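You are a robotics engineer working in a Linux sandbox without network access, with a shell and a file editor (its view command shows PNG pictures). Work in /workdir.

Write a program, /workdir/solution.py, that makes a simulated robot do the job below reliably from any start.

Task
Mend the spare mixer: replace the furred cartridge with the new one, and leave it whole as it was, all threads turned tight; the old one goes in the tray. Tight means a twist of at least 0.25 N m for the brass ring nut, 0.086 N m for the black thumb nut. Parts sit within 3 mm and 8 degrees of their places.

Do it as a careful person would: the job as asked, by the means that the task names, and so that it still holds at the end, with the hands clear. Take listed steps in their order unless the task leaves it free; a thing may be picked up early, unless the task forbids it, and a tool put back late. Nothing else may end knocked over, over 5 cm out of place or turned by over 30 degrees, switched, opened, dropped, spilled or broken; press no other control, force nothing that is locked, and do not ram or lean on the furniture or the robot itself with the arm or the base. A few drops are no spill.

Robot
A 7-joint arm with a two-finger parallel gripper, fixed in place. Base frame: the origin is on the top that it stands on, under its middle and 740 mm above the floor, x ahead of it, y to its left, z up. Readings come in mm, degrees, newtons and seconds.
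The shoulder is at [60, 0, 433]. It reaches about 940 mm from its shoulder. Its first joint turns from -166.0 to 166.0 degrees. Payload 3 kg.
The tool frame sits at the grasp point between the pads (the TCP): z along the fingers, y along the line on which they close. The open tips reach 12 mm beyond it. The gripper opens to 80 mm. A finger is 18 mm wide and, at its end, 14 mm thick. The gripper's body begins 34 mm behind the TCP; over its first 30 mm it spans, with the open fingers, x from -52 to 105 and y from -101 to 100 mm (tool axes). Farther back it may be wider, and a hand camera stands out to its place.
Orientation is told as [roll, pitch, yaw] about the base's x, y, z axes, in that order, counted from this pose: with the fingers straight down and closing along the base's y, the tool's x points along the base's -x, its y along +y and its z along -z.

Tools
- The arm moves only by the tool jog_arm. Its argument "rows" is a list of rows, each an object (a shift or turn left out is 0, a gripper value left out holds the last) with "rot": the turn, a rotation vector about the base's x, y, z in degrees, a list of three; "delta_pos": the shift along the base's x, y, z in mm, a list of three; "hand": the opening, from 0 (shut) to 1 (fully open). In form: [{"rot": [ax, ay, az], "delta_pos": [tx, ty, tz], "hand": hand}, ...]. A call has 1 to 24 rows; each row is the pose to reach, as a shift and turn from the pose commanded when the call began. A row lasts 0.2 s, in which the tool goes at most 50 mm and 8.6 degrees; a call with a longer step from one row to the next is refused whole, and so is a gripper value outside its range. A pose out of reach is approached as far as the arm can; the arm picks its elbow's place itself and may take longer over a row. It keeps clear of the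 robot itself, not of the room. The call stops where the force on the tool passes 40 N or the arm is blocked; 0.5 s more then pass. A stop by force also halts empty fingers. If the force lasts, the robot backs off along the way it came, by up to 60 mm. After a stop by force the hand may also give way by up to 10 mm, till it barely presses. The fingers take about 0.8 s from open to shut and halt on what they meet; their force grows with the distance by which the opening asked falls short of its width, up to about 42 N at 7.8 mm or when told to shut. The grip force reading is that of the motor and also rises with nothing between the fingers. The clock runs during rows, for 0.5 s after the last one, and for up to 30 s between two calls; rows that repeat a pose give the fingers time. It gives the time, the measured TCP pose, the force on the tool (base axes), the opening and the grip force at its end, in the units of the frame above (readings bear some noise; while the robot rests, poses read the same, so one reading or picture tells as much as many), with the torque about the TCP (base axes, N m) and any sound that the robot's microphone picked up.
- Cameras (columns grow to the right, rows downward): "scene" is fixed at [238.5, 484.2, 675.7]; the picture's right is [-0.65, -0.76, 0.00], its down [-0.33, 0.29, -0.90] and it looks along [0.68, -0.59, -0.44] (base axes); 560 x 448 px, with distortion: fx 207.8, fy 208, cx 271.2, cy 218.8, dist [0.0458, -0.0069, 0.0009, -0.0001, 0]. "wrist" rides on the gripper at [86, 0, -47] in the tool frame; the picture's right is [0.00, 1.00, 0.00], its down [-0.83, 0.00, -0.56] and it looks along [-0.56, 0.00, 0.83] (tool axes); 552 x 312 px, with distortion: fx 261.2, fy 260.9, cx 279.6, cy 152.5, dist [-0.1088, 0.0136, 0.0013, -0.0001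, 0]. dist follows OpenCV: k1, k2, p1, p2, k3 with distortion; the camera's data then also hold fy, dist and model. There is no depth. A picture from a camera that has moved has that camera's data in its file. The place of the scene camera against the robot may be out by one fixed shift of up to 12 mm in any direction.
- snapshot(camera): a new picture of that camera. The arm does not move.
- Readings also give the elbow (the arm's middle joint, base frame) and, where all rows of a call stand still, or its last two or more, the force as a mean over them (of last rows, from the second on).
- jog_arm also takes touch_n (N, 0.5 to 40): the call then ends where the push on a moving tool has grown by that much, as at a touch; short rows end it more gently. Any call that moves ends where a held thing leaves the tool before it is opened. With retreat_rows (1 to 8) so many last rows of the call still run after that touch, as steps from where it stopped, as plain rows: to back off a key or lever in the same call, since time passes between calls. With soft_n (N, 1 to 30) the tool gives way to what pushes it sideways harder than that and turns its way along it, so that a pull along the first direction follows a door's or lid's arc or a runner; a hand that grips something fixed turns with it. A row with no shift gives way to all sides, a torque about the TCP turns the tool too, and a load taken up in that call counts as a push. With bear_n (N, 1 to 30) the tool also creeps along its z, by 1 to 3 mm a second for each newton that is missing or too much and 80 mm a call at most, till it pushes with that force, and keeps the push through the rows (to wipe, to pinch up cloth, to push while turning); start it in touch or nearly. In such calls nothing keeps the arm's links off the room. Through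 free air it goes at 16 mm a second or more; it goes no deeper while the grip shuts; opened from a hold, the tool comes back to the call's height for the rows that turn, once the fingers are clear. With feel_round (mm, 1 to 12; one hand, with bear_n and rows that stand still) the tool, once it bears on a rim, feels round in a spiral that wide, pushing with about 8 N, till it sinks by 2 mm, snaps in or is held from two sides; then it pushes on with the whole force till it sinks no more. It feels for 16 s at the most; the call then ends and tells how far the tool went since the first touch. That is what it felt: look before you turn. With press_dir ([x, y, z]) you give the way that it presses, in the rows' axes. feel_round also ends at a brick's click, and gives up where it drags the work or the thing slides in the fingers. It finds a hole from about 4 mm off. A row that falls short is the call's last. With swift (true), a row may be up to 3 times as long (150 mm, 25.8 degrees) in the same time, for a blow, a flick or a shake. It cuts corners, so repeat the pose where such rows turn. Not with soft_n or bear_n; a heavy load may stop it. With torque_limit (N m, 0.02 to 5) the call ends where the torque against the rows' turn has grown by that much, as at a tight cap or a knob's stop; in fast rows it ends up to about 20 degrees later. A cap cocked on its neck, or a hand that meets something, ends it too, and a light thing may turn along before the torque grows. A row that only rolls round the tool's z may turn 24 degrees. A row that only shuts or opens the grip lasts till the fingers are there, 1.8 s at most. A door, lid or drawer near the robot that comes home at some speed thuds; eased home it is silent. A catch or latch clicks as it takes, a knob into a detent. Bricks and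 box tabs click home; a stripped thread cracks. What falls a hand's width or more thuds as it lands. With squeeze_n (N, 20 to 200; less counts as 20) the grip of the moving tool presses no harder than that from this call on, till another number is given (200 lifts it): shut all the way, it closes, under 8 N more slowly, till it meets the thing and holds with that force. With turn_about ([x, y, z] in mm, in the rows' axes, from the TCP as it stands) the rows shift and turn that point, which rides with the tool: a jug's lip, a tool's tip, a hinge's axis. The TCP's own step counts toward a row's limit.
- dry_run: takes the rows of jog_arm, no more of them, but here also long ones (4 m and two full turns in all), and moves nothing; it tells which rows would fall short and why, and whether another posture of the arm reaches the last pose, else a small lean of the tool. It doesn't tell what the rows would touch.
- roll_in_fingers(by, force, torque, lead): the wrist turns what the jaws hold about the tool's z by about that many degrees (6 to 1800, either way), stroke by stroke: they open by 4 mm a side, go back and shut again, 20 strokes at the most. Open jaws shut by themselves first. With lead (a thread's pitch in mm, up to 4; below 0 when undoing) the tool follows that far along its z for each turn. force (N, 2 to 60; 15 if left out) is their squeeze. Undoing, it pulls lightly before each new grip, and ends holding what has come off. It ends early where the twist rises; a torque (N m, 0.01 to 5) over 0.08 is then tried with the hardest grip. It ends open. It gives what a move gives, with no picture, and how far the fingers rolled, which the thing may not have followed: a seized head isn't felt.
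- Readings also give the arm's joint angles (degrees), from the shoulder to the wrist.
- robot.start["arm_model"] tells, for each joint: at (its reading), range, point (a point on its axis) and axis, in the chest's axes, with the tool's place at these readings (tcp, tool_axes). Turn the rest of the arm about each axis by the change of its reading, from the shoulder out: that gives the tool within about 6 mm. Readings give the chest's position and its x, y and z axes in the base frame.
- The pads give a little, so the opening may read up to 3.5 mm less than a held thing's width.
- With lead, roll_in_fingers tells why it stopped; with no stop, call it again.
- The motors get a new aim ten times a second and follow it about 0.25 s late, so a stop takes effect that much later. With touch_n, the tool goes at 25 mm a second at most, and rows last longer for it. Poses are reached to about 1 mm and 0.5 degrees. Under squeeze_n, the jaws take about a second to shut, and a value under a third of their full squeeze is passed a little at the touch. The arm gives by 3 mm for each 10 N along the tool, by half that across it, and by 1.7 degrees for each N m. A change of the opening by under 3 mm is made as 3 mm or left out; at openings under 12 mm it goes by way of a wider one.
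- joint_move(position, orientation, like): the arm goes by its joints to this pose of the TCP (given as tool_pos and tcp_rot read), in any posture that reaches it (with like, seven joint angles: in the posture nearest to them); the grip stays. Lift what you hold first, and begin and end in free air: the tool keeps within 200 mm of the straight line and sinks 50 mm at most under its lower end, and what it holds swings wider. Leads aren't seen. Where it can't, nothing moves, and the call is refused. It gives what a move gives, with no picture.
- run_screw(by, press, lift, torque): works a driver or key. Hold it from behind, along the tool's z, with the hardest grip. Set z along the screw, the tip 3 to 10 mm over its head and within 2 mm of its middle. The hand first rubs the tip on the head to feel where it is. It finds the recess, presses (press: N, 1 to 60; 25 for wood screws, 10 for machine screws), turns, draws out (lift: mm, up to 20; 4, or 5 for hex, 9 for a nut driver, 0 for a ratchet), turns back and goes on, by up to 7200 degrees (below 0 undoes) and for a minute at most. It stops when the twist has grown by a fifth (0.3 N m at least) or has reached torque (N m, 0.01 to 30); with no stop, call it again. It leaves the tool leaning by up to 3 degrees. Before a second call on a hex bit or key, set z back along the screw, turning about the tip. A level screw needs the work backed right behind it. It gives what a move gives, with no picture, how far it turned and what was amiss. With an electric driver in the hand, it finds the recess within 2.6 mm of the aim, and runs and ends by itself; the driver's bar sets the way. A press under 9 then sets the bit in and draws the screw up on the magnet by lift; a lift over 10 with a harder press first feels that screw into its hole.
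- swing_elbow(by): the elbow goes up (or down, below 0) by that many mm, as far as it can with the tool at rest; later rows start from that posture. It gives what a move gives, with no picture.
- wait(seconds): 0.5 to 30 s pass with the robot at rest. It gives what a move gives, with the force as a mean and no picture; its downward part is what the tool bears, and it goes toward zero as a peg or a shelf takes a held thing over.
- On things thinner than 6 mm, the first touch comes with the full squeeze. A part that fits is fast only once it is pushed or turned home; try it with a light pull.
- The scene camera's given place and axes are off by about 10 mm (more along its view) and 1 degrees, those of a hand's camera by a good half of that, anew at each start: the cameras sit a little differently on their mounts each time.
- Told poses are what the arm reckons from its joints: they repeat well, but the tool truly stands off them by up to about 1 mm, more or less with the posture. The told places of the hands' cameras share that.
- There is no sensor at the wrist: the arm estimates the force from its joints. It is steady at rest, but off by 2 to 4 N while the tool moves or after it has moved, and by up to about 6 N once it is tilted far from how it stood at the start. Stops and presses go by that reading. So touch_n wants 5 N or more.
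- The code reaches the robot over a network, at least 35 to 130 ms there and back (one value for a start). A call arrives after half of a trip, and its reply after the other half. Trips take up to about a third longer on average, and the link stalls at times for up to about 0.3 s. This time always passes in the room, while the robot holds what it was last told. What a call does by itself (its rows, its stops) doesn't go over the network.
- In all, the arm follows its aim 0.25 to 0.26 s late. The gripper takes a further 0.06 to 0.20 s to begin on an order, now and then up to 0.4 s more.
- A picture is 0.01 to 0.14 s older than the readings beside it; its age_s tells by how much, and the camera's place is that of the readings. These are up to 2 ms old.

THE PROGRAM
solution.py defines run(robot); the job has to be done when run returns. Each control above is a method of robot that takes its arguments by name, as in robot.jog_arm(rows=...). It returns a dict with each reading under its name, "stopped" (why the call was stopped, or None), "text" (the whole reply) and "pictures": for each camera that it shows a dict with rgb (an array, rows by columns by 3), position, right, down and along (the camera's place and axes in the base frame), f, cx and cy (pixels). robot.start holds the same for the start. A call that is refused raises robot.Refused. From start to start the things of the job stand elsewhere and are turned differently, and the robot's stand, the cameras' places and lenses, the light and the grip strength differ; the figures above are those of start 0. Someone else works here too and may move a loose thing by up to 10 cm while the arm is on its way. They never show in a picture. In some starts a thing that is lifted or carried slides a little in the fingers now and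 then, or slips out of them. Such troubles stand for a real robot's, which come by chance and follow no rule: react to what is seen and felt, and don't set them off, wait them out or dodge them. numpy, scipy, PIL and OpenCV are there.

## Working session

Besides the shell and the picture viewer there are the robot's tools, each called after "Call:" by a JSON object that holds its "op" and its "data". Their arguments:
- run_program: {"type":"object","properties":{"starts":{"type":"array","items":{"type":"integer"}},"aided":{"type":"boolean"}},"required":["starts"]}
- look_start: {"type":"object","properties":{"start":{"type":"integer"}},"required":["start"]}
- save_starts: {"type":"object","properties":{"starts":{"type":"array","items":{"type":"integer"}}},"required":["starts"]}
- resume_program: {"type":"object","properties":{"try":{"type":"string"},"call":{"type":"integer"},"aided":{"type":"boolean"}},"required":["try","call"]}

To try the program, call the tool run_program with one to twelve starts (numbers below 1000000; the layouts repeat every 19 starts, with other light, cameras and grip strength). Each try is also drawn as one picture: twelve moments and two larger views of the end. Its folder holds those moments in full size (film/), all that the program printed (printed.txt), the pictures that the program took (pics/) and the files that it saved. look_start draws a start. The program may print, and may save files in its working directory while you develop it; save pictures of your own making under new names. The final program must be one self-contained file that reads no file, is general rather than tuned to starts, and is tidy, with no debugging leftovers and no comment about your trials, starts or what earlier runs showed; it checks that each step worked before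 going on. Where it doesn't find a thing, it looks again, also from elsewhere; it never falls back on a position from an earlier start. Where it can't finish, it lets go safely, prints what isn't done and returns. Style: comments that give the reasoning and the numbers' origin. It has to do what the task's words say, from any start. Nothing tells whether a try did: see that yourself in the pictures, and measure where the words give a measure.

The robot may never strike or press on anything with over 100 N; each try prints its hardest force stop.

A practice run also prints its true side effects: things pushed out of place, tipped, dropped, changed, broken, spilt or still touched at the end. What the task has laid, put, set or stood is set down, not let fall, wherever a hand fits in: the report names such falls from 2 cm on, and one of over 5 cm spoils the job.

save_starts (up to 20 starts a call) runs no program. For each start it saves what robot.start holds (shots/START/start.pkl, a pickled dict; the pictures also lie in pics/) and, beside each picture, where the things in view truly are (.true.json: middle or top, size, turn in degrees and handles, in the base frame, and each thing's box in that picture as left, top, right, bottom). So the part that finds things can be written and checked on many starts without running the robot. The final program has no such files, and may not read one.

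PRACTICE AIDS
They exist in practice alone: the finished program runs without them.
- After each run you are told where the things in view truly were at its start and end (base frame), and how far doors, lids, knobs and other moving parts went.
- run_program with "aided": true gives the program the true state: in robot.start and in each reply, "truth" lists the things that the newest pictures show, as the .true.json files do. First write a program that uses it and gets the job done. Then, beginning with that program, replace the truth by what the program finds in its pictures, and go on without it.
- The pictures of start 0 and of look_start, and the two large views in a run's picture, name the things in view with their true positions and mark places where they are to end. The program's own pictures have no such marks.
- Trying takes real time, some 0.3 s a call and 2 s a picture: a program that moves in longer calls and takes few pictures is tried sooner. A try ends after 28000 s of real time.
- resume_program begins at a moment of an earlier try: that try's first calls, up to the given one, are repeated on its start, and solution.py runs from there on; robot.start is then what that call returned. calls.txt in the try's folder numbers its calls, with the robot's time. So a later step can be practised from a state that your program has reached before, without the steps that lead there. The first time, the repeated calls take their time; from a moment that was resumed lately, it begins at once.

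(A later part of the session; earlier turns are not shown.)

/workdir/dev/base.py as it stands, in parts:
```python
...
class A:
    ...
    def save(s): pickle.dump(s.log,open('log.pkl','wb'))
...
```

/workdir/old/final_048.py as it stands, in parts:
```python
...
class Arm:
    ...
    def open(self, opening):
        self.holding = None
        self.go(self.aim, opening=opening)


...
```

Call:
{"op": "run_program", "data": {"starts": [189,190,191,192,193,194,195,196,197,198,199,200]}}

```text
start 189: the program ran to its end; ended at 791 s after 438 calls; force stops 0; side effects: none; picture: runs/048_start189/film.png
truly, at the start (base frame, mm): new cartridge middle [413.0, 645.0, 40.0], turned 180.0 degrees; chrome tap lever middle [290.0, 503.0, 161.0], turned 90.0 degrees; chrome collar middle [290.0, 470.0, 127.0], turned 90.0 degrees; black thumb nut middle [290.0, 470.0, 174.0], turned 90.0 degrees; tray top [290.0, 745.0, 14.0], turned 90.0 degrees; tap leaflet middle [-105.0, 528.0, 133.0], turned 109.0 degrees
truly, at the end (base frame, mm): chrome tap lever middle [290.0, 504.0, 161.0], turned 91.0 degrees; chrome collar middle [290.0, 470.0, 127.0], turned 90.0 degrees; black thumb nut middle [290.0, 470.0, 174.0], turned -31.0 degrees; furred cartridge middle [292.0, 745.0, 54.0], turned 90.0 degrees; tray top [290.0, 745.0, 14.0], turned 90.0 degrees; spare mixer middle [290.0, 502.0, 67.0], turned 90.0 degrees; tap parts board middle [290.0, 500.0, 5.0], turned 90.0 degrees; tray middle [290.0, 745.0, 24.0], turned 90.0 degrees
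Setback: the thumb nut has slipped out of the fingers.
The mixer is mended.

start 190: the program ran to its end; ended at 731 s after 416 calls; force stops 0; side effects: none; picture: runs/048_start190/film.png
truly, at the start (base frame, mm): new cartridge middle [655.0, 203.0, 40.0], turned 30.0 degrees; chrome tap lever middle [490.0, 222.0, 161.0], turned 45.0 degrees; chrome collar middle [467.0, 198.0, 127.0], turned 45.0 degrees; black thumb nut middle [467.0, 198.0, 174.0], turned 45.0 degrees; tray top [661.0, 392.0, 14.0], turned 45.0 degrees; tap leaflet middle [181.0, 379.0, 133.0], turned 27.0 degrees
truly, at the end (base frame, mm): chrome tap lever middle [491.0, 222.0, 161.0], turned 45.0 degrees; chrome collar middle [467.0, 198.0, 127.0], turned 45.0 degrees; black thumb nut middle [467.0, 198.0, 174.0], turned 137.0 degrees; furred cartridge middle [660.0, 395.0, 54.0], turned 45.0 degrees; tray top [661.0, 392.0, 14.0], turned 45.0 degrees; spare mixer middle [489.0, 220.0, 67.0], turned 45.0 degrees; tap parts board middle [488.0, 219.0, 5.0], turned 45.0 degrees; tap leaflet middle [181.0, 379.0, 133.0], turned 27.0 degrees; tray middle [661.0, 392.0, 24.0], turned 45.0 degrees
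The mixer is mended.

start 191: the program ran to its end; ended at 777 s after 452 calls; force stops 0; side effects: none; picture: runs/048_start191/film.png
truly, at the start (base frame, mm): new cartridge middle [441.0, 551.0, 17.0], turned 97.0 degrees; chrome tap lever middle [290.0, 453.0, 161.0], turned 90.0 degrees; chrome collar middle [290.0, 420.0, 127.0], turned 90.0 degrees; black thumb nut middle [290.0, 420.0, 174.0], turned 90.0 degrees; tray top [290.0, 695.0, 14.0], turned 90.0 degrees; tap leaflet middle [9.0, 550.0, 133.0], turned 89.0 degrees; spare mixer middle [290.0, 451.0, 67.0], turned 90.0 degrees; tap parts board middle [290.0, 450.0, 5.0], turned 90.0 degrees
truly, at the end (base frame, mm): chrome tap lever middle [290.0, 454.0, 161.0], turned 90.0 degrees; chrome collar middle [290.0, 420.0, 127.0], turned 90.0 degrees; black thumb nut middle [290.0, 420.0, 174.0], turned 180.0 degrees; furred cartridge middle [292.0, 696.0, 54.0], turned 90.0 degrees; tray top [290.0, 695.0, 14.0], turned 90.0 degrees; spare mixer middle [290.0, 451.0, 67.0], turned 90.0 degrees; tap parts board middle [290.0, 450.0, 5.0], turned 90.0 degrees; tap leaflet middle [9.0, 550.0, 133.0], turned 89.0 degrees; tray middle [290.0, 695.0, 24.0], turned 90.0 degrees
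The mixer is mended.

start 192: the program ran to its end; ended at 709 s after 438 calls; force stops 0; side effects: none; picture: runs/048_start192/film.png
truly, at the start (base frame, mm): new cartridge middle [361.0, 598.0, 40.0], turned 49.0 degrees; chrome tap lever middle [240.0, 503.0, 161.0], turned 90.0 degrees; chrome collar middle [240.0, 470.0, 127.0], turned 90.0 degrees; black thumb nut middle [240.0, 470.0, 174.0], turned 90.0 degrees; tray top [240.0, 745.0, 14.0], turned 90.0 degrees; tap leaflet middle [-146.0, 555.0, 133.0], turned 103.0 degrees; spare mixer middle [240.0, 501.0, 67.0], turned 90.0 degrees
truly, at the end (base frame, mm): chrome tap lever middle [241.0, 504.0, 161.0], turned 91.0 degrees; chrome collar middle [241.0, 470.0, 127.0], turned 90.0 degrees; black thumb nut middle [241.0, 470.0, 174.0], turned -161.0 degrees; furred cartridge middle [242.0, 746.0, 54.0], turned 90.0 degrees; tray top [240.0, 745.0, 14.0], turned 90.0 degrees; spare mixer middle [241.0, 501.0, 67.0], turned 90.0 degrees; tap parts board middle [240.0, 500.0, 5.0], turned 90.0 degrees; tray middle [240.0, 745.0, 24.0], turned 90.0 degrees
The mixer is mended.

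start 193: the program ran to its end; ended at 1287 s after 526 calls; force stops 0; side effects: mixer lever on the floor; picture: runs/048_start193/film.png
truly, at the start (base frame, mm): new cartridge middle [426.0, 528.0, 40.0], turned 115.0 degrees; chrome tap lever middle [290.0, 403.0, 161.0], turned 90.0 degrees; chrome collar middle [290.0, 370.0, 127.0], turned 90.0 degrees; tray top [290.0, 645.0, 14.0], turned 90.0 degrees; spare mixer middle [290.0, 401.0, 67.0], turned 90.0 degrees
truly, at the end (base frame, mm): new cartridge middle [290.0, 372.0, 135.0], turned 90.0 degrees; chrome tap lever middle [327.0, 686.0, -725.0], turned -3.0 degrees; chrome collar middle [290.0, 370.0, 127.0], turned 91.0 degrees; black thumb nut middle [230.0, 540.0, 17.0], turned 66.0 degrees; furred cartridge middle [291.0, 646.0, 54.0], turned 90.0 degrees; tray top [290.0, 645.0, 14.0], turned 90.0 degrees; spare mixer middle [290.0, 401.0, 67.0], turned 90.0 degrees; tap parts board middle [290.0, 400.0, 5.0], turned 90.0 degrees; tray middle [290.0, 645.0, 24.0], turned 90.0 degrees
Setback: the lever has slipped out of the fingers.
Setback: the lever isn't where it was.
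Setback: the lever isn't where it was.
Stopped, since the lever is nowhere to be seen. Not done: lever fitted, thumb nut fitted

start 194: the program ran to its end; ended at 759 s after 448 calls; force stops 0; side effects: none; picture: runs/048_start194/film.png
truly, at the start (base frame, mm): new cartridge middle [397.0, 558.0, 19.0], turned -89.0 degrees; chrome tap lever middle [240.0, 403.0, 161.0], turned 90.0 degrees; chrome collar middle [240.0, 370.0, 127.0], turned 90.0 degrees; black thumb nut middle [240.0, 370.0, 174.0], turned 90.0 degrees; tray top [240.0, 645.0, 14.0], turned 90.0 degrees; tap leaflet middle [-163.0, 448.0, 133.0], turned 95.0 degrees; spare mixer middle [240.0, 401.0, 67.0], turned 90.0 degrees
truly, at the end (base frame, mm): chrome tap lever middle [240.0, 404.0, 161.0], turned 90.0 degrees; chrome collar middle [240.0, 370.0, 127.0], turned 89.0 degrees; black thumb nut middle [240.0, 370.0, 174.0], turned 178.0 degrees; furred cartridge middle [241.0, 646.0, 54.0], turned 90.0 degrees; tray top [240.0, 645.0, 14.0], turned 90.0 degrees; spare mixer middle [240.0, 402.0, 67.0], turned 90.0 degrees; tap parts board middle [240.0, 400.0, 5.0], turned 90.0 degrees; tray middle [240.0, 645.0, 24.0], turned 90.0 degrees
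The mixer is mended.

start 195: the program ran to its end; ended at 928 s after 510 calls; force stops 0; side effects: none; picture: runs/048_start195/film.png
truly, at the start (base frame, mm): new cartridge middle [244.0, 440.0, 50.0], turned 68.0 degrees; chrome tap lever middle [340.0, 453.0, 161.0], turned 90.0 degrees; chrome collar middle [340.0, 420.0, 127.0], turned 90.0 degrees; black thumb nut middle [340.0, 420.0, 174.0], turned 90.0 degrees; tray top [340.0, 695.0, 14.0], turned 90.0 degrees; spare mixer middle [340.0, 451.0, 67.0], turned 90.0 degrees
truly, at the end (base frame, mm): chrome tap lever middle [340.0, 454.0, 161.0], turned 91.0 degrees; chrome collar middle [340.0, 420.0, 127.0], turned 90.0 degrees; black thumb nut middle [340.0, 420.0, 174.0], turned -148.0 degrees; furred cartridge middle [339.0, 696.0, 54.0], turned 90.0 degrees; tray top [340.0, 695.0, 14.0], turned 90.0 degrees; spare mixer middle [340.0, 451.0, 67.0], turned 90.0 degrees; tap parts board middle [340.0, 450.0, 5.0], turned 90.0 degrees; tray middle [340.0, 695.0, 24.0], turned 90.0 degrees; tap leaflet middle [-20.0, 458.0, 133.0], turned 72.0 degrees
Setback: the new cartridge has slipped out of the fingers.
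The mixer is mended.

start 196: the program ran to its end; ended at 688 s after 413 calls; force stops 0; side effects: none; picture: runs/048_start196/film.png
truly, at the start (base frame, mm): new cartridge middle [345.0, 637.0, 50.0], turned 27.0 degrees; chrome tap lever middle [340.0, 503.0, 161.0], turned 90.0 degrees; chrome collar middle [340.0, 470.0, 127.0], turned 90.0 degrees; black thumb nut middle [340.0, 470.0, 174.0], turned 90.0 degrees; tray top [340.0, 745.0, 14.0], turned 90.0 degrees; tap leaflet middle [65.0, 443.0, 133.0], turned 94.0 degrees
truly, at the end (base frame, mm): chrome tap lever middle [340.0, 504.0, 161.0], turned 91.0 degrees; chrome collar middle [340.0, 470.0, 127.0], turned 90.0 degrees; black thumb nut middle [340.0, 470.0, 174.0], turned -154.0 degrees; furred cartridge middle [317.0, 740.0, 54.0], turned 90.0 degrees; tray top [340.0, 745.0, 14.0], turned 90.0 degrees; spare mixer middle [340.0, 501.0, 67.0], turned 90.0 degrees; tap parts board middle [340.0, 500.0, 5.0], turned 90.0 degrees; tap leaflet middle [65.0, 443.0, 133.0], turned 94.0 degrees; tray middle [340.0, 745.0, 24.0], turned 90.0 degrees
The mixer is mended.

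start 197: the program ran to its end; ended at 869 s after 506 calls; force stops 0; side effects: none; picture: runs/048_start197/film.png
truly, at the start (base frame, mm): new cartridge middle [252.0, 637.0, 50.0], turned 29.0 degrees; chrome tap lever middle [190.0, 503.0, 161.0], turned 90.0 degrees; chrome collar middle [190.0, 470.0, 127.0], turned 90.0 degrees; black thumb nut middle [190.0, 470.0, 174.0], turned 90.0 degrees; tray top [190.0, 745.0, 14.0], turned 90.0 degrees
truly, at the end (base frame, mm): chrome tap lever middle [191.0, 504.0, 161.0], turned 90.0 degrees; chrome collar middle [191.0, 470.0, 127.0], turned -155.0 degrees; black thumb nut middle [191.0, 470.0, 174.0], turned -176.0 degrees; furred cartridge middle [184.0, 746.0, 54.0], turned 90.0 degrees; tray top [191.0, 745.0, 14.0], turned 90.0 degrees; spare mixer middle [191.0, 501.0, 67.0], turned 90.0 degrees; tap parts board middle [191.0, 500.0, 5.0], turned 90.0 degrees; tray middle [191.0, 745.0, 24.0], turned 90.0 degrees
Setback: the collar has slipped out of the fingers.
The mixer is mended.

start 198: the program ran to its end; ended at 700 s after 422 calls; force stops 0; side effects: none; picture: runs/048_start198/film.png
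truly, at the start (base frame, mm): new cartridge middle [471.0, 541.0, 40.0], turned 86.0 degrees; chrome tap lever middle [340.0, 453.0, 161.0], turned 90.0 degrees; chrome collar middle [340.0, 420.0, 127.0], turned 90.0 degrees; black thumb nut middle [340.0, 420.0, 174.0], turned 90.0 degrees; tray top [340.0, 695.0, 14.0], turned 90.0 degrees; tap leaflet middle [1.0, 563.0, 133.0], turned 82.0 degrees
truly, at the end (base frame, mm): chrome tap lever middle [340.0, 454.0, 161.0], turned 90.0 degrees; chrome collar middle [340.0, 420.0, 127.0], turned 90.0 degrees; black thumb nut middle [340.0, 420.0, 174.0], turned -144.0 degrees; furred cartridge middle [341.0, 695.0, 54.0], turned 90.0 degrees; tray top [340.0, 695.0, 14.0], turned 90.0 degrees; spare mixer middle [340.0, 451.0, 67.0], turned 90.0 degrees; tap parts board middle [340.0, 450.0, 5.0], turned 90.0 degrees; tray middle [340.0, 695.0, 24.0], turned 90.0 degrees; tap leaflet middle [1.0, 563.0, 133.0], turned 82.0 degrees
The mixer is mended.

start 199: the program ran to its end; ended at 731 s after 424 calls; force stops 0; side effects: none; picture: runs/048_start199/film.png
truly, at the start (base frame, mm): new cartridge middle [137.0, 584.0, 50.0], turned -155.0 degrees; chrome tap lever middle [140.0, 453.0, 161.0], turned 90.0 degrees; chrome collar middle [140.0, 420.0, 127.0], turned 90.0 degrees; black thumb nut middle [140.0, 420.0, 174.0], turned 90.0 degrees; tray top [140.0, 695.0, 14.0], turned 90.0 degrees; tap leaflet middle [-243.0, 429.0, 133.0], turned 75.0 degrees
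truly, at the end (base frame, mm): chrome tap lever middle [140.0, 454.0, 161.0], turned 90.0 degrees; chrome collar middle [140.0, 420.0, 127.0], turned 93.0 degrees; black thumb nut middle [140.0, 420.0, 174.0], turned 122.0 degrees; furred cartridge middle [139.0, 696.0, 54.0], turned 90.0 degrees; tray top [140.0, 695.0, 14.0], turned 90.0 degrees; spare mixer middle [140.0, 452.0, 67.0], turned 90.0 degrees; tap parts board middle [140.0, 450.0, 5.0], turned 90.0 degrees; tray middle [140.0, 695.0, 24.0], turned 90.0 degrees; tap leaflet middle [-243.0, 429.0, 133.0], turned 75.0 degrees
The mixer is mended.

start 200: the program ran to its end; ended at 791 s after 464 calls; force stops 0; side effects: none; picture: runs/048_start200/film.png
truly, at the start (base frame, mm): new cartridge middle [722.0, 277.0, 40.0], turned 62.0 degrees; chrome tap lever middle [490.0, 222.0, 161.0], turned 45.0 degrees; chrome collar middle [467.0, 198.0, 127.0], turned 45.0 degrees; black thumb nut middle [467.0, 198.0, 174.0], turned 45.0 degrees; tray top [661.0, 393.0, 14.0], turned 45.0 degrees; spare mixer middle [489.0, 220.0, 67.0], turned 45.0 degrees; tap leaflet middle [258.0, 314.0, 133.0], turned 54.0 degrees
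truly, at the end (base frame, mm): chrome tap lever middle [492.0, 222.0, 161.0], turned 44.0 degrees; chrome collar middle [467.0, 198.0, 127.0], turned 45.0 degrees; black thumb nut middle [467.0, 198.0, 174.0], turned 141.0 degrees; furred cartridge middle [662.0, 392.0, 54.0], turned 45.0 degrees; tray top [661.0, 393.0, 14.0], turned 45.0 degrees; spare mixer middle [489.0, 220.0, 67.0], turned 45.0 degrees; tap parts board middle [488.0, 219.0, 5.0], turned 45.0 degrees; tap leaflet middle [258.0, 314.0, 133.0], turned 54.0 degrees; tray middle [661.0, 393.0, 24.0], turned 45.0 degrees
Setback: the fingers missed the ring nut.
The mixer is mended.
```

```bash
cd /workdir; awk '{printf "%s:%s:%s ", $1,$2,substr($4,1,4)} END {print ""}' runs/048_start193/calls.txt | cut -c1100-3000; ls runs/048_start193/pics | grep png | tr '\n' ' ' | sed 's/_wrist.png//g'
```

```text
.9:jog_ 85:146.7:jog_ 86:146.8:snap 87:146.9:snap 88:150.7:jog_ 89:151.5:jog_ 90:151.5:snap 91:151.6:snap 92:183.0:jog_ 93:183.8:jog_ 94:183.8:snap 95:190.0:jog_ 96:190.1:snap 97:197.9:jog_ 98:200.3:jog_ 99:200.4:snap 100:211.9:jog_ 101:213.5:jog_ 102:213.6:snap 103:218.0:jog_ 104:219.3:join 105:219.4:snap 106:222.6:jog_ 107:227.6:jog_ 108:227.6:snap 109:234.8:jog_ 110:236.1:join 111:237.7:jog_ 112:237.8:snap 113:243.9:jog_ 114:244.0:snap 115:246.3:jog_ 116:249.2:jog_ 117:249.3:snap 118:255.0:jog_ 119:256.7:jog_ 120:256.8:snap 121:262.8:jog_ 122:262.9:snap 123:275.0:jog_ 124:276.4:jog_ 125:277.8:join 126:277.9:snap 127:291.2:jog_ 128:293.9:jog_ 129:295.8:join 130:296.6:jog_ 131:296.6:snap 132:312.0:jog_ 133:317.2:jog_ 134:317.2:snap 135:325.1:jog_ 136:327.3:jog_ 137:327.3:snap 138:343.3:jog_ 139:344.9:jog_ 140:345.0:snap 141:349.4:jog_ 142:350.7:join 143:350.8:snap 144:353.2:jog_ 145:357.5:jog_ 146:357.6:snap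 147:368.8:jog_ 148:371.1:jog_ 149:371.2:snap 150:376.2:jog_ 151:376.3:snap 152:389.8:jog_ 153:391.4:join 154:392.2:jog_ 155:392.2:snap 156:409.4:jog_ 157:412.0:jog_ 158:413.9:join 159:414.0:snap 160:428.1:jog_ 161:428.2:snap 162:433.4:jog_ 163:433.5:snap 164:439.3:jog_ 165:441.4:join 166:441.5:snap 167:442.3:jog_ 168:444.6:jog_ 169:445.4:jog_ 170:445.5:snap 171:445.6:snap 172:449.4:jog_ 173:450.2:jog_ 174:450.2:snap 175:450.3:snap 176:484.1:jog_ 177:484.9:jog_ 178:484.9:snap 179:493.3:jog_ 180:494.2:jog_ 181:494.3:snap 182:507.9:jog_ 183:512.5:jog_ 184:512.6:snap 185:524.0:jog_ 186:525.5:jog_ 187:525.6:snap 188:533.2:jog_ 189:534.6:join 190:534.9:snap 191:550.8:jog_ 192:551.5:jog_ 193:552.9:join 194:553.0:snap 195:557.5:jog_ 196:558.8:join 197:558.8:snap 198:561.1:jog_ 199:566.0:jog_ 200:566.1:snap 201:570.4:jog_ 202:571.7:join 203:573.3:jog_ 204:573.4:snap 205:579.5:jog_ 206:579.5:snap 207:581.8:jog_ 208:584.8:jog_ 209:584.9:snap 210:589.4:jog_ 211:591.0:jog_ 212
000_scene.png 000 005 008 011 013 016 019 022 026 029 035 080 086 091 107 108 112 113 117 119 123 127 130 134 138 141 144 147 150 155 161 165 168 172 175 178 182 184 189 194 196 198 202 206 207 210 211 215 218 222 225 228 233 236 239 243 245 249 252 256 263 265 270 278 283 286 324 329 332 336 339 346 347 352 355 357 367 368 381 387 388 391 392 396 398 409 410 457 458 461 462 465 467 478 479 497 498 501 502 505 511 513 517 522 525 528 531 534 537 541 544 549 551 555 558 561 563 566 569 572 575 577 
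```

View /workdir/runs/048_start193/film.png

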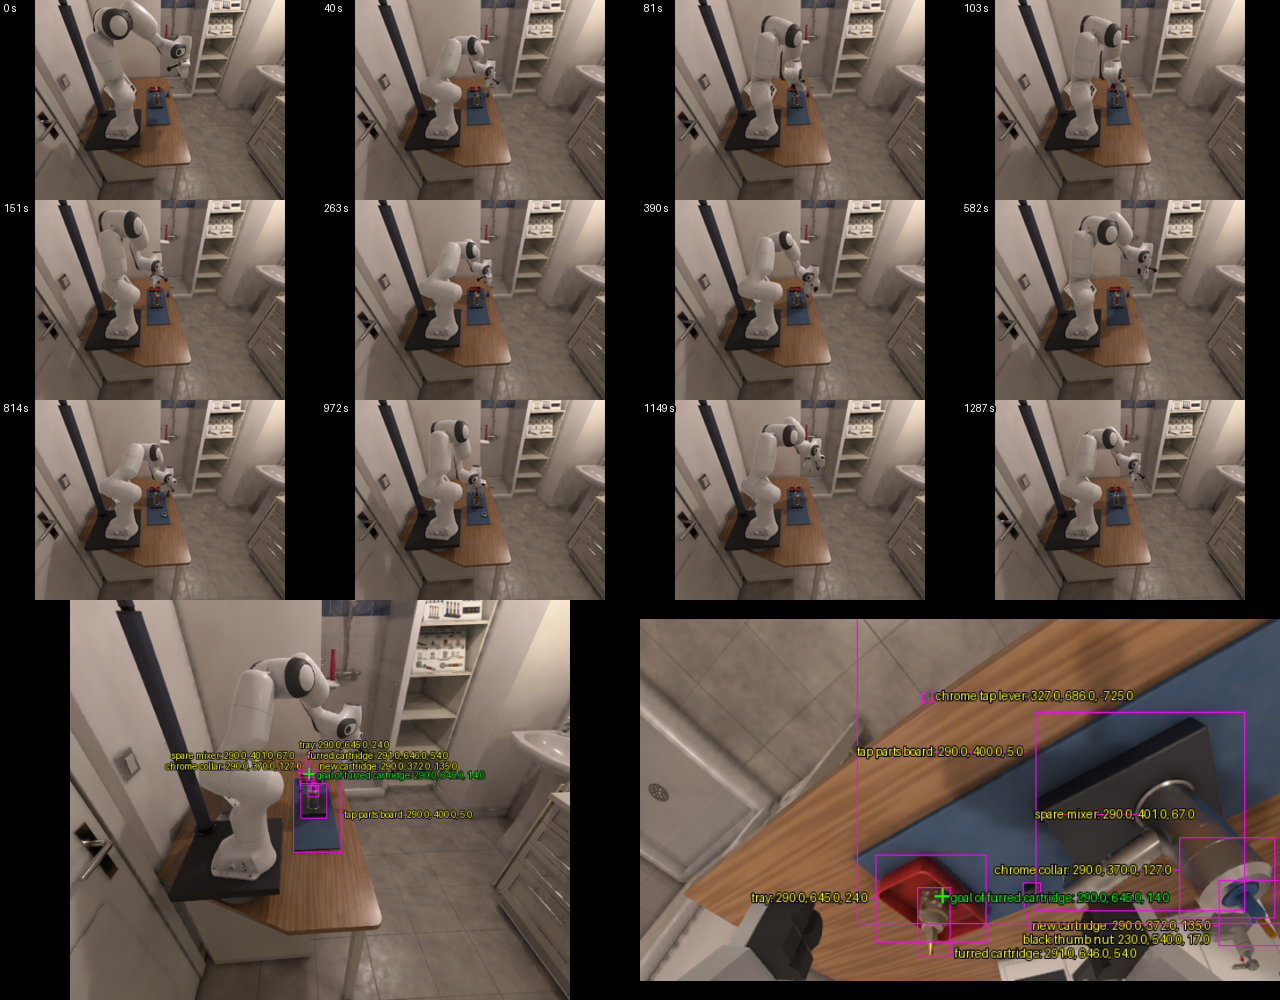

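```bash
cd /workdir && sed -n 68,88p runs/048_start193/calls.txt | tr '\n' ';'; cat > solution.py <<'EOF'
def run(robot):
    print(robot.start["text"])
EOF
```

```text
68 123.8 s snapshot;69 126.6 s jog_arm;70 127.8 s joint_move;71 128.6 s jog_arm;72 128.7 s snapshot;73 129.4 s jog_arm;74 130.4 s jog_arm;75 131.3 s jog_arm;76 132.3 s jog_arm;77 134.3 s jog_arm;78 135.6 s jog_arm;79 138.0 s jog_arm;80 139.5 s jog_arm;81 140.8 s jog_arm;82 142.2 s jog_arm;83 142.9 s jog_arm;84 145.9 s jog_arm;85 146.7 s jog_arm;86 146.8 s snapshot;87 146.9 s snapshot;88 150.7 s jog_arm;
```

Call:
{"op": "resume_program", "data": {"try": "048_start193", "call": 81, "aided": true}}

```text
start 193: the program ran to its end; ended at 141 s after 0 calls; force stops 0; side effects: mixer lever on the floor; picture: runs/049_start193/film.png
truly, at the start (base frame, mm): new cartridge middle [426.0, 528.0, 40.0], turned 115.0 degrees; chrome tap lever middle [290.0, 403.0, 161.0], turned 90.0 degrees; chrome collar middle [290.0, 370.0, 127.0], turned 90.0 degrees; tray top [290.0, 645.0, 14.0], turned 90.0 degrees; spare mixer middle [290.0, 401.0, 67.0], turned 90.0 degrees
truly, at the end (base frame, mm): new cartridge middle [426.0, 528.0, 40.0], turned 115.0 degrees; chrome collar middle [290.0, 370.0, 127.0], turned 90.0 degrees; black thumb nut middle [230.0, 540.0, 17.0], turned 66.0 degrees; furred cartridge middle [290.0, 371.0, 135.0], turned 90.0 degrees; tray top [290.0, 645.0, 14.0], turned 90.0 degrees; spare mixer middle [290.0, 401.0, 67.0], turned 90.0 degrees; tap parts board middle [290.0, 400.0, 5.0], turned 90.0 degrees; tray middle [290.0, 645.0, 24.0], turned 90.0 degrees; tap leaflet middle [-61.0, 491.0, 133.0], turned 80.0 degrees
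time_s: 140.8
tool_pos: [289.6, 370.6, 214.0]
tcp_rot: [0.0, 0.0, 90.0]
contact_force: [-0.7, 0.8, -0.1]
mean force: [-0.69, 0.82, -0.12]
ft_torque: [-0.12, -0.02, -0.04]
opening: 55.4
grip_force: 0.1
joint angles: [56.2, 6.2, 2.0, 149.8, -0.6, 24.0, -31.3]
elbow: [122.0, 98.0, 737.9]
joints allow a turn about the tool's z of: [150.0, -180.0]
chest position: [0.1, 0.1, 432.9]
chest axes: [[1.0, 0.0, 0.0], [0.0, 1.0, 0.0], [0.0, 0.0, 1.0]]
heard: thud, thud, thud, thud
```

Call:
{"op": "resume_program", "data": {"try": "048_start193", "call": 87, "aided": true}}

```text
start 193: the program ran to its end; ended at 147 s after 0 calls; force stops 0; side effects: mixer lever on the floor; picture: runs/050_start193/film.png
truly, at the start (base frame, mm): new cartridge middle [426.0, 528.0, 40.0], turned 115.0 degrees; chrome tap lever middle [290.0, 403.0, 161.0], turned 90.0 degrees; chrome collar middle [290.0, 370.0, 127.0], turned 90.0 degrees; tray top [290.0, 645.0, 14.0], turned 90.0 degrees; spare mixer middle [290.0, 401.0, 67.0], turned 90.0 degrees
truly, at the end (base frame, mm): new cartridge middle [426.0, 528.0, 40.0], turned 115.0 degrees; chrome collar middle [290.0, 370.0, 127.0], turned 90.0 degrees; black thumb nut middle [230.0, 540.0, 17.0], turned 66.0 degrees; furred cartridge middle [290.0, 371.0, 135.0], turned 90.0 degrees; tray top [290.0, 645.0, 14.0], turned 90.0 degrees; spare mixer middle [290.0, 401.0, 67.0], turned 90.0 degrees; tap parts board middle [290.0, 400.0, 5.0], turned 90.0 degrees; tray middle [290.0, 645.0, 24.0], turned 90.0 degrees; tap leaflet middle [-61.0, 491.0, 133.0], turned 80.0 degrees
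taken
```

```bash
cd /workdir && cp old/final_048.py solution.py
```

```text
(no output)
```

```bash
cd /workdir && python - <<'EOF'
from PIL import Image
ids=['107','112','184','189','194','243','245','249','252']
W,H=460,260
im=Image.new('RGB',(3*W,3*H))
for i,k in enumerate(ids): im.paste(Image.open(f'runs/048_start193/pics/{k}_wrist.png').resize((W,H)),(i%3*W,i//3*H))
im.save('v/193.png')
EOF
cmp solution.py old/final_048.py && echo final in place
```

```text
final in place
```

View /workdir/v/193.png

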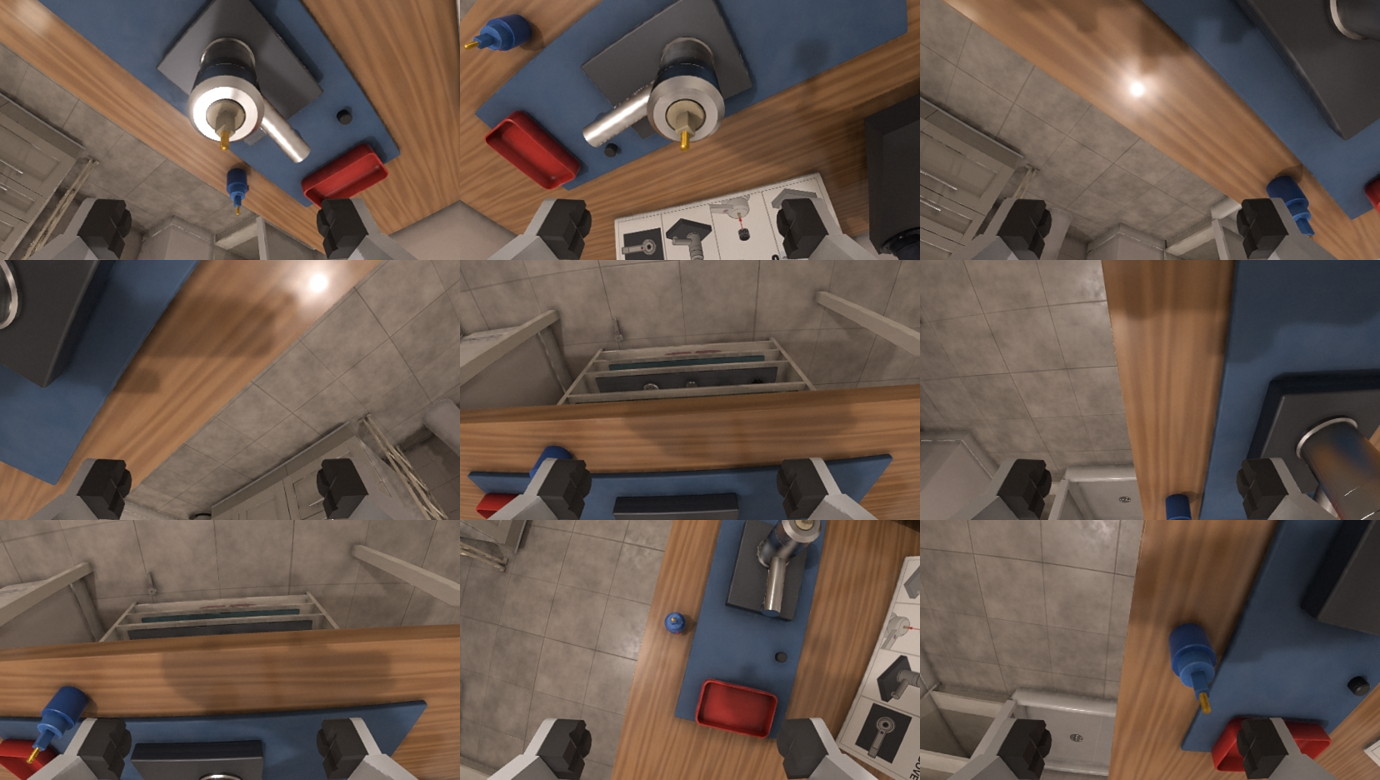

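```bash
cd /workdir; cmp solution.py old/final_048.py && echo ok
```

```text
ok
```

Call:
{"op": "run_program", "data": {"starts": [201,202,203,204,205,206,207,208,209,210,211,212]}}

```text
start 201: the program ran to its end; ended at 727 s after 419 calls; force stops 0; side effects: none; picture: runs/051_start201/film.png
truly, at the start (base frame, mm): new cartridge middle [510.0, 317.0, 50.0], turned 62.0 degrees; chrome tap lever middle [349.0, 292.0, 161.0], turned 45.0 degrees; chrome collar middle [325.0, 269.0, 127.0], turned 45.0 degrees; black thumb nut middle [325.0, 269.0, 174.0], turned 45.0 degrees; tray top [520.0, 463.0, 14.0], turned 45.0 degrees; spare mixer middle [347.0, 291.0, 67.0], turned 45.0 degrees
truly, at the end (base frame, mm): chrome tap lever middle [350.0, 293.0, 161.0], turned 44.0 degrees; chrome collar middle [326.0, 269.0, 127.0], turned 44.0 degrees; black thumb nut middle [326.0, 269.0, 174.0], turned 128.0 degrees; furred cartridge middle [521.0, 463.0, 54.0], turned 45.0 degrees; tray top [520.0, 463.0, 14.0], turned 45.0 degrees; spare mixer middle [348.0, 291.0, 67.0], turned 45.0 degrees; tap parts board middle [347.0, 290.0, 5.0], turned 45.0 degrees; tap leaflet middle [60.0, 449.0, 133.0], turned 44.0 degrees; tray middle [520.0, 463.0, 24.0], turned 45.0 degrees
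Setback: the ring nut isn't where it was.
The mixer is mended.

start 202: the program ran to its end; ended at 740 s after 445 calls; force stops 0; side effects: none; picture: runs/051_start202/film.png
truly, at the start (base frame, mm): new cartridge middle [439.0, 595.0, 16.0], turned 86.0 degrees; chrome tap lever middle [290.0, 453.0, 161.0], turned 90.0 degrees; chrome collar middle [290.0, 420.0, 127.0], turned 90.0 degrees; black thumb nut middle [290.0, 420.0, 174.0], turned 90.0 degrees; tray top [310.0, 694.0, 14.0], turned -23.0 degrees; tap leaflet middle [-105.0, 557.0, 133.0], turned 89.0 degrees
truly, at the end (base frame, mm): chrome tap lever middle [290.0, 454.0, 161.0], turned 90.0 degrees; chrome collar middle [290.0, 420.0, 127.0], turned 90.0 degrees; black thumb nut middle [290.0, 420.0, 174.0], turned -150.0 degrees; furred cartridge middle [310.0, 695.0, 54.0], turned 90.0 degrees; tray top [310.0, 694.0, 14.0], turned -23.0 degrees; spare mixer middle [290.0, 451.0, 67.0], turned 90.0 degrees; tap parts board middle [290.0, 450.0, 5.0], turned 90.0 degrees; tray middle [310.0, 694.0, 24.0], turned -23.0 degrees
The mixer is mended.

start 203: the program ran to its end; ended at 691 s after 408 calls; force stops 0; side effects: none; picture: runs/051_start203/film.png
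truly, at the start (base frame, mm): new cartridge middle [571.0, 394.0, 40.0], turned -156.0 degrees; chrome tap lever middle [349.0, 363.0, 161.0], turned 45.0 degrees; chrome collar middle [325.0, 339.0, 127.0], turned 45.0 degrees; black thumb nut middle [325.0, 339.0, 174.0], turned 45.0 degrees; tray top [520.0, 534.0, 14.0], turned 45.0 degrees; spare mixer middle [347.0, 362.0, 67.0], turned 45.0 degrees; tap parts board middle [346.0, 361.0, 5.0], turned 45.0 degrees
truly, at the end (base frame, mm): chrome tap lever middle [350.0, 364.0, 161.0], turned 45.0 degrees; chrome collar middle [325.0, 340.0, 127.0], turned 45.0 degrees; black thumb nut middle [325.0, 340.0, 174.0], turned 68.0 degrees; furred cartridge middle [521.0, 534.0, 54.0], turned 45.0 degrees; tray top [520.0, 534.0, 14.0], turned 45.0 degrees; spare mixer middle [348.0, 362.0, 67.0], turned 45.0 degrees; tap parts board middle [347.0, 361.0, 5.0], turned 45.0 degrees; tray middle [520.0, 534.0, 24.0], turned 45.0 degrees
The mixer is mended.

start 204: the program ran to its end; ended at 738 s after 440 calls; force stops 0; side effects: none; picture: runs/051_start204/film.png
truly, at the start (base frame, mm): new cartridge middle [681.0, 216.0, 50.0], turned 105.0 degrees; chrome tap lever middle [526.0, 186.0, 161.0], turned 45.0 degrees; chrome collar middle [502.0, 163.0, 127.0], turned 45.0 degrees; black thumb nut middle [502.0, 163.0, 174.0], turned 45.0 degrees; tray top [696.0, 357.0, 14.0], turned 45.0 degrees; spare mixer middle [524.0, 185.0, 67.0], turned 45.0 degrees; tap parts board middle [523.0, 184.0, 5.0], turned 45.0 degrees
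truly, at the end (base frame, mm): chrome tap lever middle [527.0, 187.0, 161.0], turned 44.0 degrees; chrome collar middle [502.0, 163.0, 127.0], turned 138.0 degrees; black thumb nut middle [502.0, 163.0, 174.0], turned 155.0 degrees; furred cartridge middle [696.0, 359.0, 54.0], turned 45.0 degrees; tray top [697.0, 357.0, 14.0], turned 45.0 degrees; spare mixer middle [524.0, 185.0, 67.0], turned 45.0 degrees; tap parts board middle [523.0, 184.0, 5.0], turned 45.0 degrees; tray middle [697.0, 357.0, 24.0], turned 45.0 degrees; tap leaflet middle [238.0, 439.0, 133.0], turned 59.0 degrees
Setback: the collar isn't where it was.
The mixer is mended.

start 205: the program ran to its end; ended at 734 s after 433 calls; force stops 1, the hardest at 40 N; side effects: none; picture: runs/051_start205/film.png
truly, at the start (base frame, mm): new cartridge middle [678.0, 136.0, 50.0], turned -9.0 degrees; chrome tap lever middle [526.0, 116.0, 161.0], turned 45.0 degrees; chrome collar middle [502.0, 92.0, 127.0], turned 45.0 degrees; black thumb nut middle [502.0, 92.0, 174.0], turned 45.0 degrees; tray top [696.0, 287.0, 14.0], turned 45.0 degrees; spare mixer middle [524.0, 114.0, 67.0], turned 45.0 degrees
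truly, at the end (base frame, mm): chrome tap lever middle [526.0, 116.0, 161.0], turned 45.0 degrees; chrome collar middle [502.0, 92.0, 127.0], turned 48.0 degrees; black thumb nut middle [502.0, 92.0, 174.0], turned 166.0 degrees; furred cartridge middle [698.0, 286.0, 54.0], turned 45.0 degrees; tray top [697.0, 287.0, 14.0], turned 45.0 degrees; spare mixer middle [525.0, 114.0, 67.0], turned 45.0 degrees; tap parts board middle [524.0, 113.0, 5.0], turned 45.0 degrees; tray middle [697.0, 287.0, 24.0], turned 45.0 degrees; tap leaflet middle [288.0, 371.0, 133.0], turned 21.0 degrees
The mixer is mended.

start 206: the program ran to its end; ended at 699 s after 404 calls; force stops 0; side effects: none; picture: runs/051_start206/film.png
truly, at the start (base frame, mm): new cartridge middle [233.0, 566.0, 50.0], turned 84.0 degrees; chrome tap lever middle [240.0, 403.0, 161.0], turned 90.0 degrees; chrome collar middle [240.0, 370.0, 127.0], turned 90.0 degrees; black thumb nut middle [240.0, 370.0, 174.0], turned 90.0 degrees; tray top [240.0, 645.0, 14.0], turned 90.0 degrees; tap leaflet middle [-95.0, 455.0, 133.0], turned 72.0 degrees
truly, at the end (base frame, mm): chrome tap lever middle [240.0, 404.0, 161.0], turned 89.0 degrees; chrome collar middle [240.0, 370.0, 127.0], turned 91.0 degrees; black thumb nut middle [240.0, 370.0, 174.0], turned 178.0 degrees; furred cartridge middle [241.0, 646.0, 54.0], turned 90.0 degrees; tray top [240.0, 645.0, 14.0], turned 90.0 degrees; spare mixer middle [240.0, 401.0, 67.0], turned 90.0 degrees; tap parts board middle [240.0, 400.0, 5.0], turned 90.0 degrees; tray middle [240.0, 645.0, 24.0], turned 90.0 degrees; tap leaflet middle [-95.0, 455.0, 133.0], turned 72.0 degrees
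The mixer is mended.

start 207: the program ran to its end; ended at 801 s after 461 calls; force stops 0; side effects: none; picture: runs/051_start207/film.png
truly, at the start (base frame, mm): new cartridge middle [359.0, 694.0, 40.0], turned 148.0 degrees; chrome tap lever middle [240.0, 503.0, 161.0], turned 90.0 degrees; chrome collar middle [240.0, 470.0, 127.0], turned 90.0 degrees; black thumb nut middle [240.0, 470.0, 174.0], turned 90.0 degrees; tray top [240.0, 745.0, 14.0], turned 90.0 degrees; tap leaflet middle [-44.0, 538.0, 133.0], turned 98.0 degrees; spare mixer middle [240.0, 501.0, 67.0], turned 90.0 degrees; tap parts board middle [240.0, 500.0, 5.0], turned 90.0 degrees
truly, at the end (base frame, mm): chrome tap lever middle [242.0, 504.0, 161.0], turned 88.0 degrees; chrome collar middle [240.0, 470.0, 127.0], turned 90.0 degrees; black thumb nut middle [240.0, 470.0, 174.0], turned -157.0 degrees; furred cartridge middle [241.0, 746.0, 54.0], turned 90.0 degrees; tray top [240.0, 745.0, 14.0], turned 90.0 degrees; spare mixer middle [240.0, 501.0, 67.0], turned 90.0 degrees; tap parts board middle [240.0, 500.0, 5.0], turned 90.0 degrees; tap leaflet middle [-44.0, 538.0, 133.0], turned 98.0 degrees; tray middle [240.0, 745.0, 24.0], turned 90.0 degrees
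Setback: the ring nut has slipped out of the fingers.
The mixer is mended.

start 208: the program ran to its end; ended at 769 s after 449 calls; force stops 0; side effects: none; picture: runs/051_start208/film.png
truly, at the start (base frame, mm): new cartridge middle [413.0, 645.0, 40.0], turned 180.0 degrees; chrome tap lever middle [290.0, 503.0, 161.0], turned 90.0 degrees; chrome collar middle [290.0, 470.0, 127.0], turned 90.0 degrees; black thumb nut middle [290.0, 470.0, 174.0], turned 90.0 degrees; tray top [290.0, 745.0, 14.0], turned 90.0 degrees; tap leaflet middle [-105.0, 528.0, 133.0], turned 109.0 degrees
truly, at the end (base frame, mm): chrome tap lever middle [291.0, 504.0, 161.0], turned 89.0 degrees; chrome collar middle [290.0, 470.0, 127.0], turned 84.0 degrees; black thumb nut middle [290.0, 470.0, 174.0], turned -157.0 degrees; furred cartridge middle [289.0, 745.0, 54.0], turned 90.0 degrees; tray top [290.0, 745.0, 14.0], turned 90.0 degrees; spare mixer middle [290.0, 502.0, 67.0], turned 90.0 degrees; tap parts board middle [290.0, 500.0, 5.0], turned 90.0 degrees; tray middle [290.0, 745.0, 24.0], turned 90.0 degrees
Setback: the lever has slipped out of the fingers.
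The mixer is mended.

start 209: the program ran to its end; ended at 752 s after 429 calls; force stops 0; side effects: none; picture: runs/051_start209/film.png
truly, at the start (base frame, mm): new cartridge middle [655.0, 203.0, 40.0], turned 30.0 degrees; chrome tap lever middle [490.0, 222.0, 161.0], turned 45.0 degrees; chrome collar middle [467.0, 198.0, 127.0], turned 45.0 degrees; black thumb nut middle [467.0, 198.0, 174.0], turned 45.0 degrees; tray top [661.0, 393.0, 14.0], turned 45.0 degrees; spare mixer middle [489.0, 220.0, 67.0], turned 45.0 degrees; tap parts board middle [488.0, 219.0, 5.0], turned 45.0 degrees; tap leaflet middle [181.0, 380.0, 133.0], turned 27.0 degrees; tray middle [661.0, 393.0, 24.0], turned 45.0 degrees
truly, at the end (base frame, mm): black thumb nut middle [365.0, 355.0, 9.0], turned -60.0 degrees; tap leaflet middle [181.0, 380.0, 133.0], turned 27.0 degrees; tap parts board middle [488.0, 219.0, 5.0], turned 45.0 degrees
Setback: the thumb nut has slipped out of the fingers.
Setback: the hand can't get at the thumb nut.
Setback: the hand can't get at the thumb nut.
Setback: the hand can't get at the thumb nut.
Setback: the hand can't get at the thumb nut.
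Setback: the hand can't get at the thumb nut.
Setback: the hand can't get at the thumb nut.
Stopped, since 6 tries with the thumb nut have failed. Not done: thumb nut fitted

start 210: the program ran to its end; ended at 745 s after 441 calls; force stops 0; side effects: none; picture: runs/051_start210/film.png
truly, at the start (base frame, mm): new cartridge middle [441.0, 551.0, 17.0], turned 97.0 degrees; chrome tap lever middle [290.0, 453.0, 161.0], turned 90.0 degrees; chrome collar middle [290.0, 420.0, 127.0], turned 90.0 degrees; black thumb nut middle [290.0, 420.0, 174.0], turned 90.0 degrees; tray top [290.0, 695.0, 14.0], turned 90.0 degrees; tap leaflet middle [9.0, 550.0, 133.0], turned 89.0 degrees; spare mixer middle [290.0, 451.0, 67.0], turned 90.0 degrees
truly, at the end (base frame, mm): chrome tap lever middle [290.0, 454.0, 161.0], turned 89.0 degrees; chrome collar middle [289.0, 420.0, 127.0], turned 90.0 degrees; black thumb nut middle [289.0, 420.0, 174.0], turned -175.0 degrees; furred cartridge middle [291.0, 696.0, 54.0], turned 90.0 degrees; tray top [290.0, 695.0, 14.0], turned 90.0 degrees; spare mixer middle [289.0, 452.0, 67.0], turned 90.0 degrees; tap parts board middle [290.0, 450.0, 5.0], turned 90.0 degrees; tap leaflet middle [9.0, 550.0, 133.0], turned 89.0 degrees; tray middle [290.0, 695.0, 24.0], turned 90.0 degrees
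The mixer is mended.

start 211: the program ran to its end; ended at 1245 s after 627 calls; force stops 0; side effects: none; picture: runs/051_start211/film.png
truly, at the start (base frame, mm): new cartridge middle [361.0, 598.0, 40.0], turned 49.0 degrees; chrome tap lever middle [240.0, 503.0, 161.0], turned 90.0 degrees; chrome collar middle [240.0, 470.0, 127.0], turned 90.0 degrees; black thumb nut middle [240.0, 470.0, 174.0], turned 90.0 degrees; tray top [240.0, 745.0, 14.0], turned 90.0 degrees; tap leaflet middle [-146.0, 555.0, 133.0], turned 103.0 degrees; spare mixer middle [240.0, 501.0, 67.0], turned 90.0 degrees
truly, at the end (base frame, mm): chrome tap lever middle [240.0, 504.0, 161.0], turned 91.0 degrees; chrome collar middle [240.0, 470.0, 127.0], turned 88.0 degrees; black thumb nut middle [240.0, 470.0, 174.0], turned -164.0 degrees; furred cartridge middle [241.0, 746.0, 54.0], turned 90.0 degrees; tray top [240.0, 745.0, 14.0], turned 90.0 degrees; spare mixer middle [240.0, 501.0, 67.0], turned 90.0 degrees; tap parts board middle [240.0, 500.0, 5.0], turned 90.0 degrees; tray middle [240.0, 745.0, 24.0], turned 90.0 degrees
Setback: the lever has slipped out of the fingers.
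Setback: the lever isn't where it was.
Setback: the lever isn't where it was.
Setback: the lever has slipped out of the fingers.
The mixer is mended.

start 212: the program ran to its end; ended at 768 s after 454 calls; force stops 0; side effects: none; picture: runs/051_start212/film.png
truly, at the start (base frame, mm): new cartridge middle [426.0, 528.0, 40.0], turned 115.0 degrees; chrome tap lever middle [290.0, 403.0, 161.0], turned 90.0 degrees; chrome collar middle [290.0, 370.0, 127.0], turned 90.0 degrees; black thumb nut middle [290.0, 370.0, 174.0], turned 90.0 degrees; tray top [290.0, 645.0, 14.0], turned 90.0 degrees; tap leaflet middle [-61.0, 491.0, 133.0], turned 80.0 degrees
truly, at the end (base frame, mm): chrome tap lever middle [289.0, 404.0, 161.0], turned 90.0 degrees; chrome collar middle [290.0, 370.0, 127.0], turned 86.0 degrees; black thumb nut middle [290.0, 370.0, 174.0], turned 174.0 degrees; furred cartridge middle [290.0, 645.0, 54.0], turned 90.0 degrees; tray top [290.0, 645.0, 14.0], turned 90.0 degrees; spare mixer middle [290.0, 401.0, 67.0], turned 90.0 degrees; tap parts board middle [290.0, 400.0, 5.0], turned 90.0 degrees; tray middle [290.0, 645.0, 24.0], turned 90.0 degrees; tap leaflet middle [-61.0, 491.0, 133.0], turned 80.0 degrees
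The mixer is mended.
```

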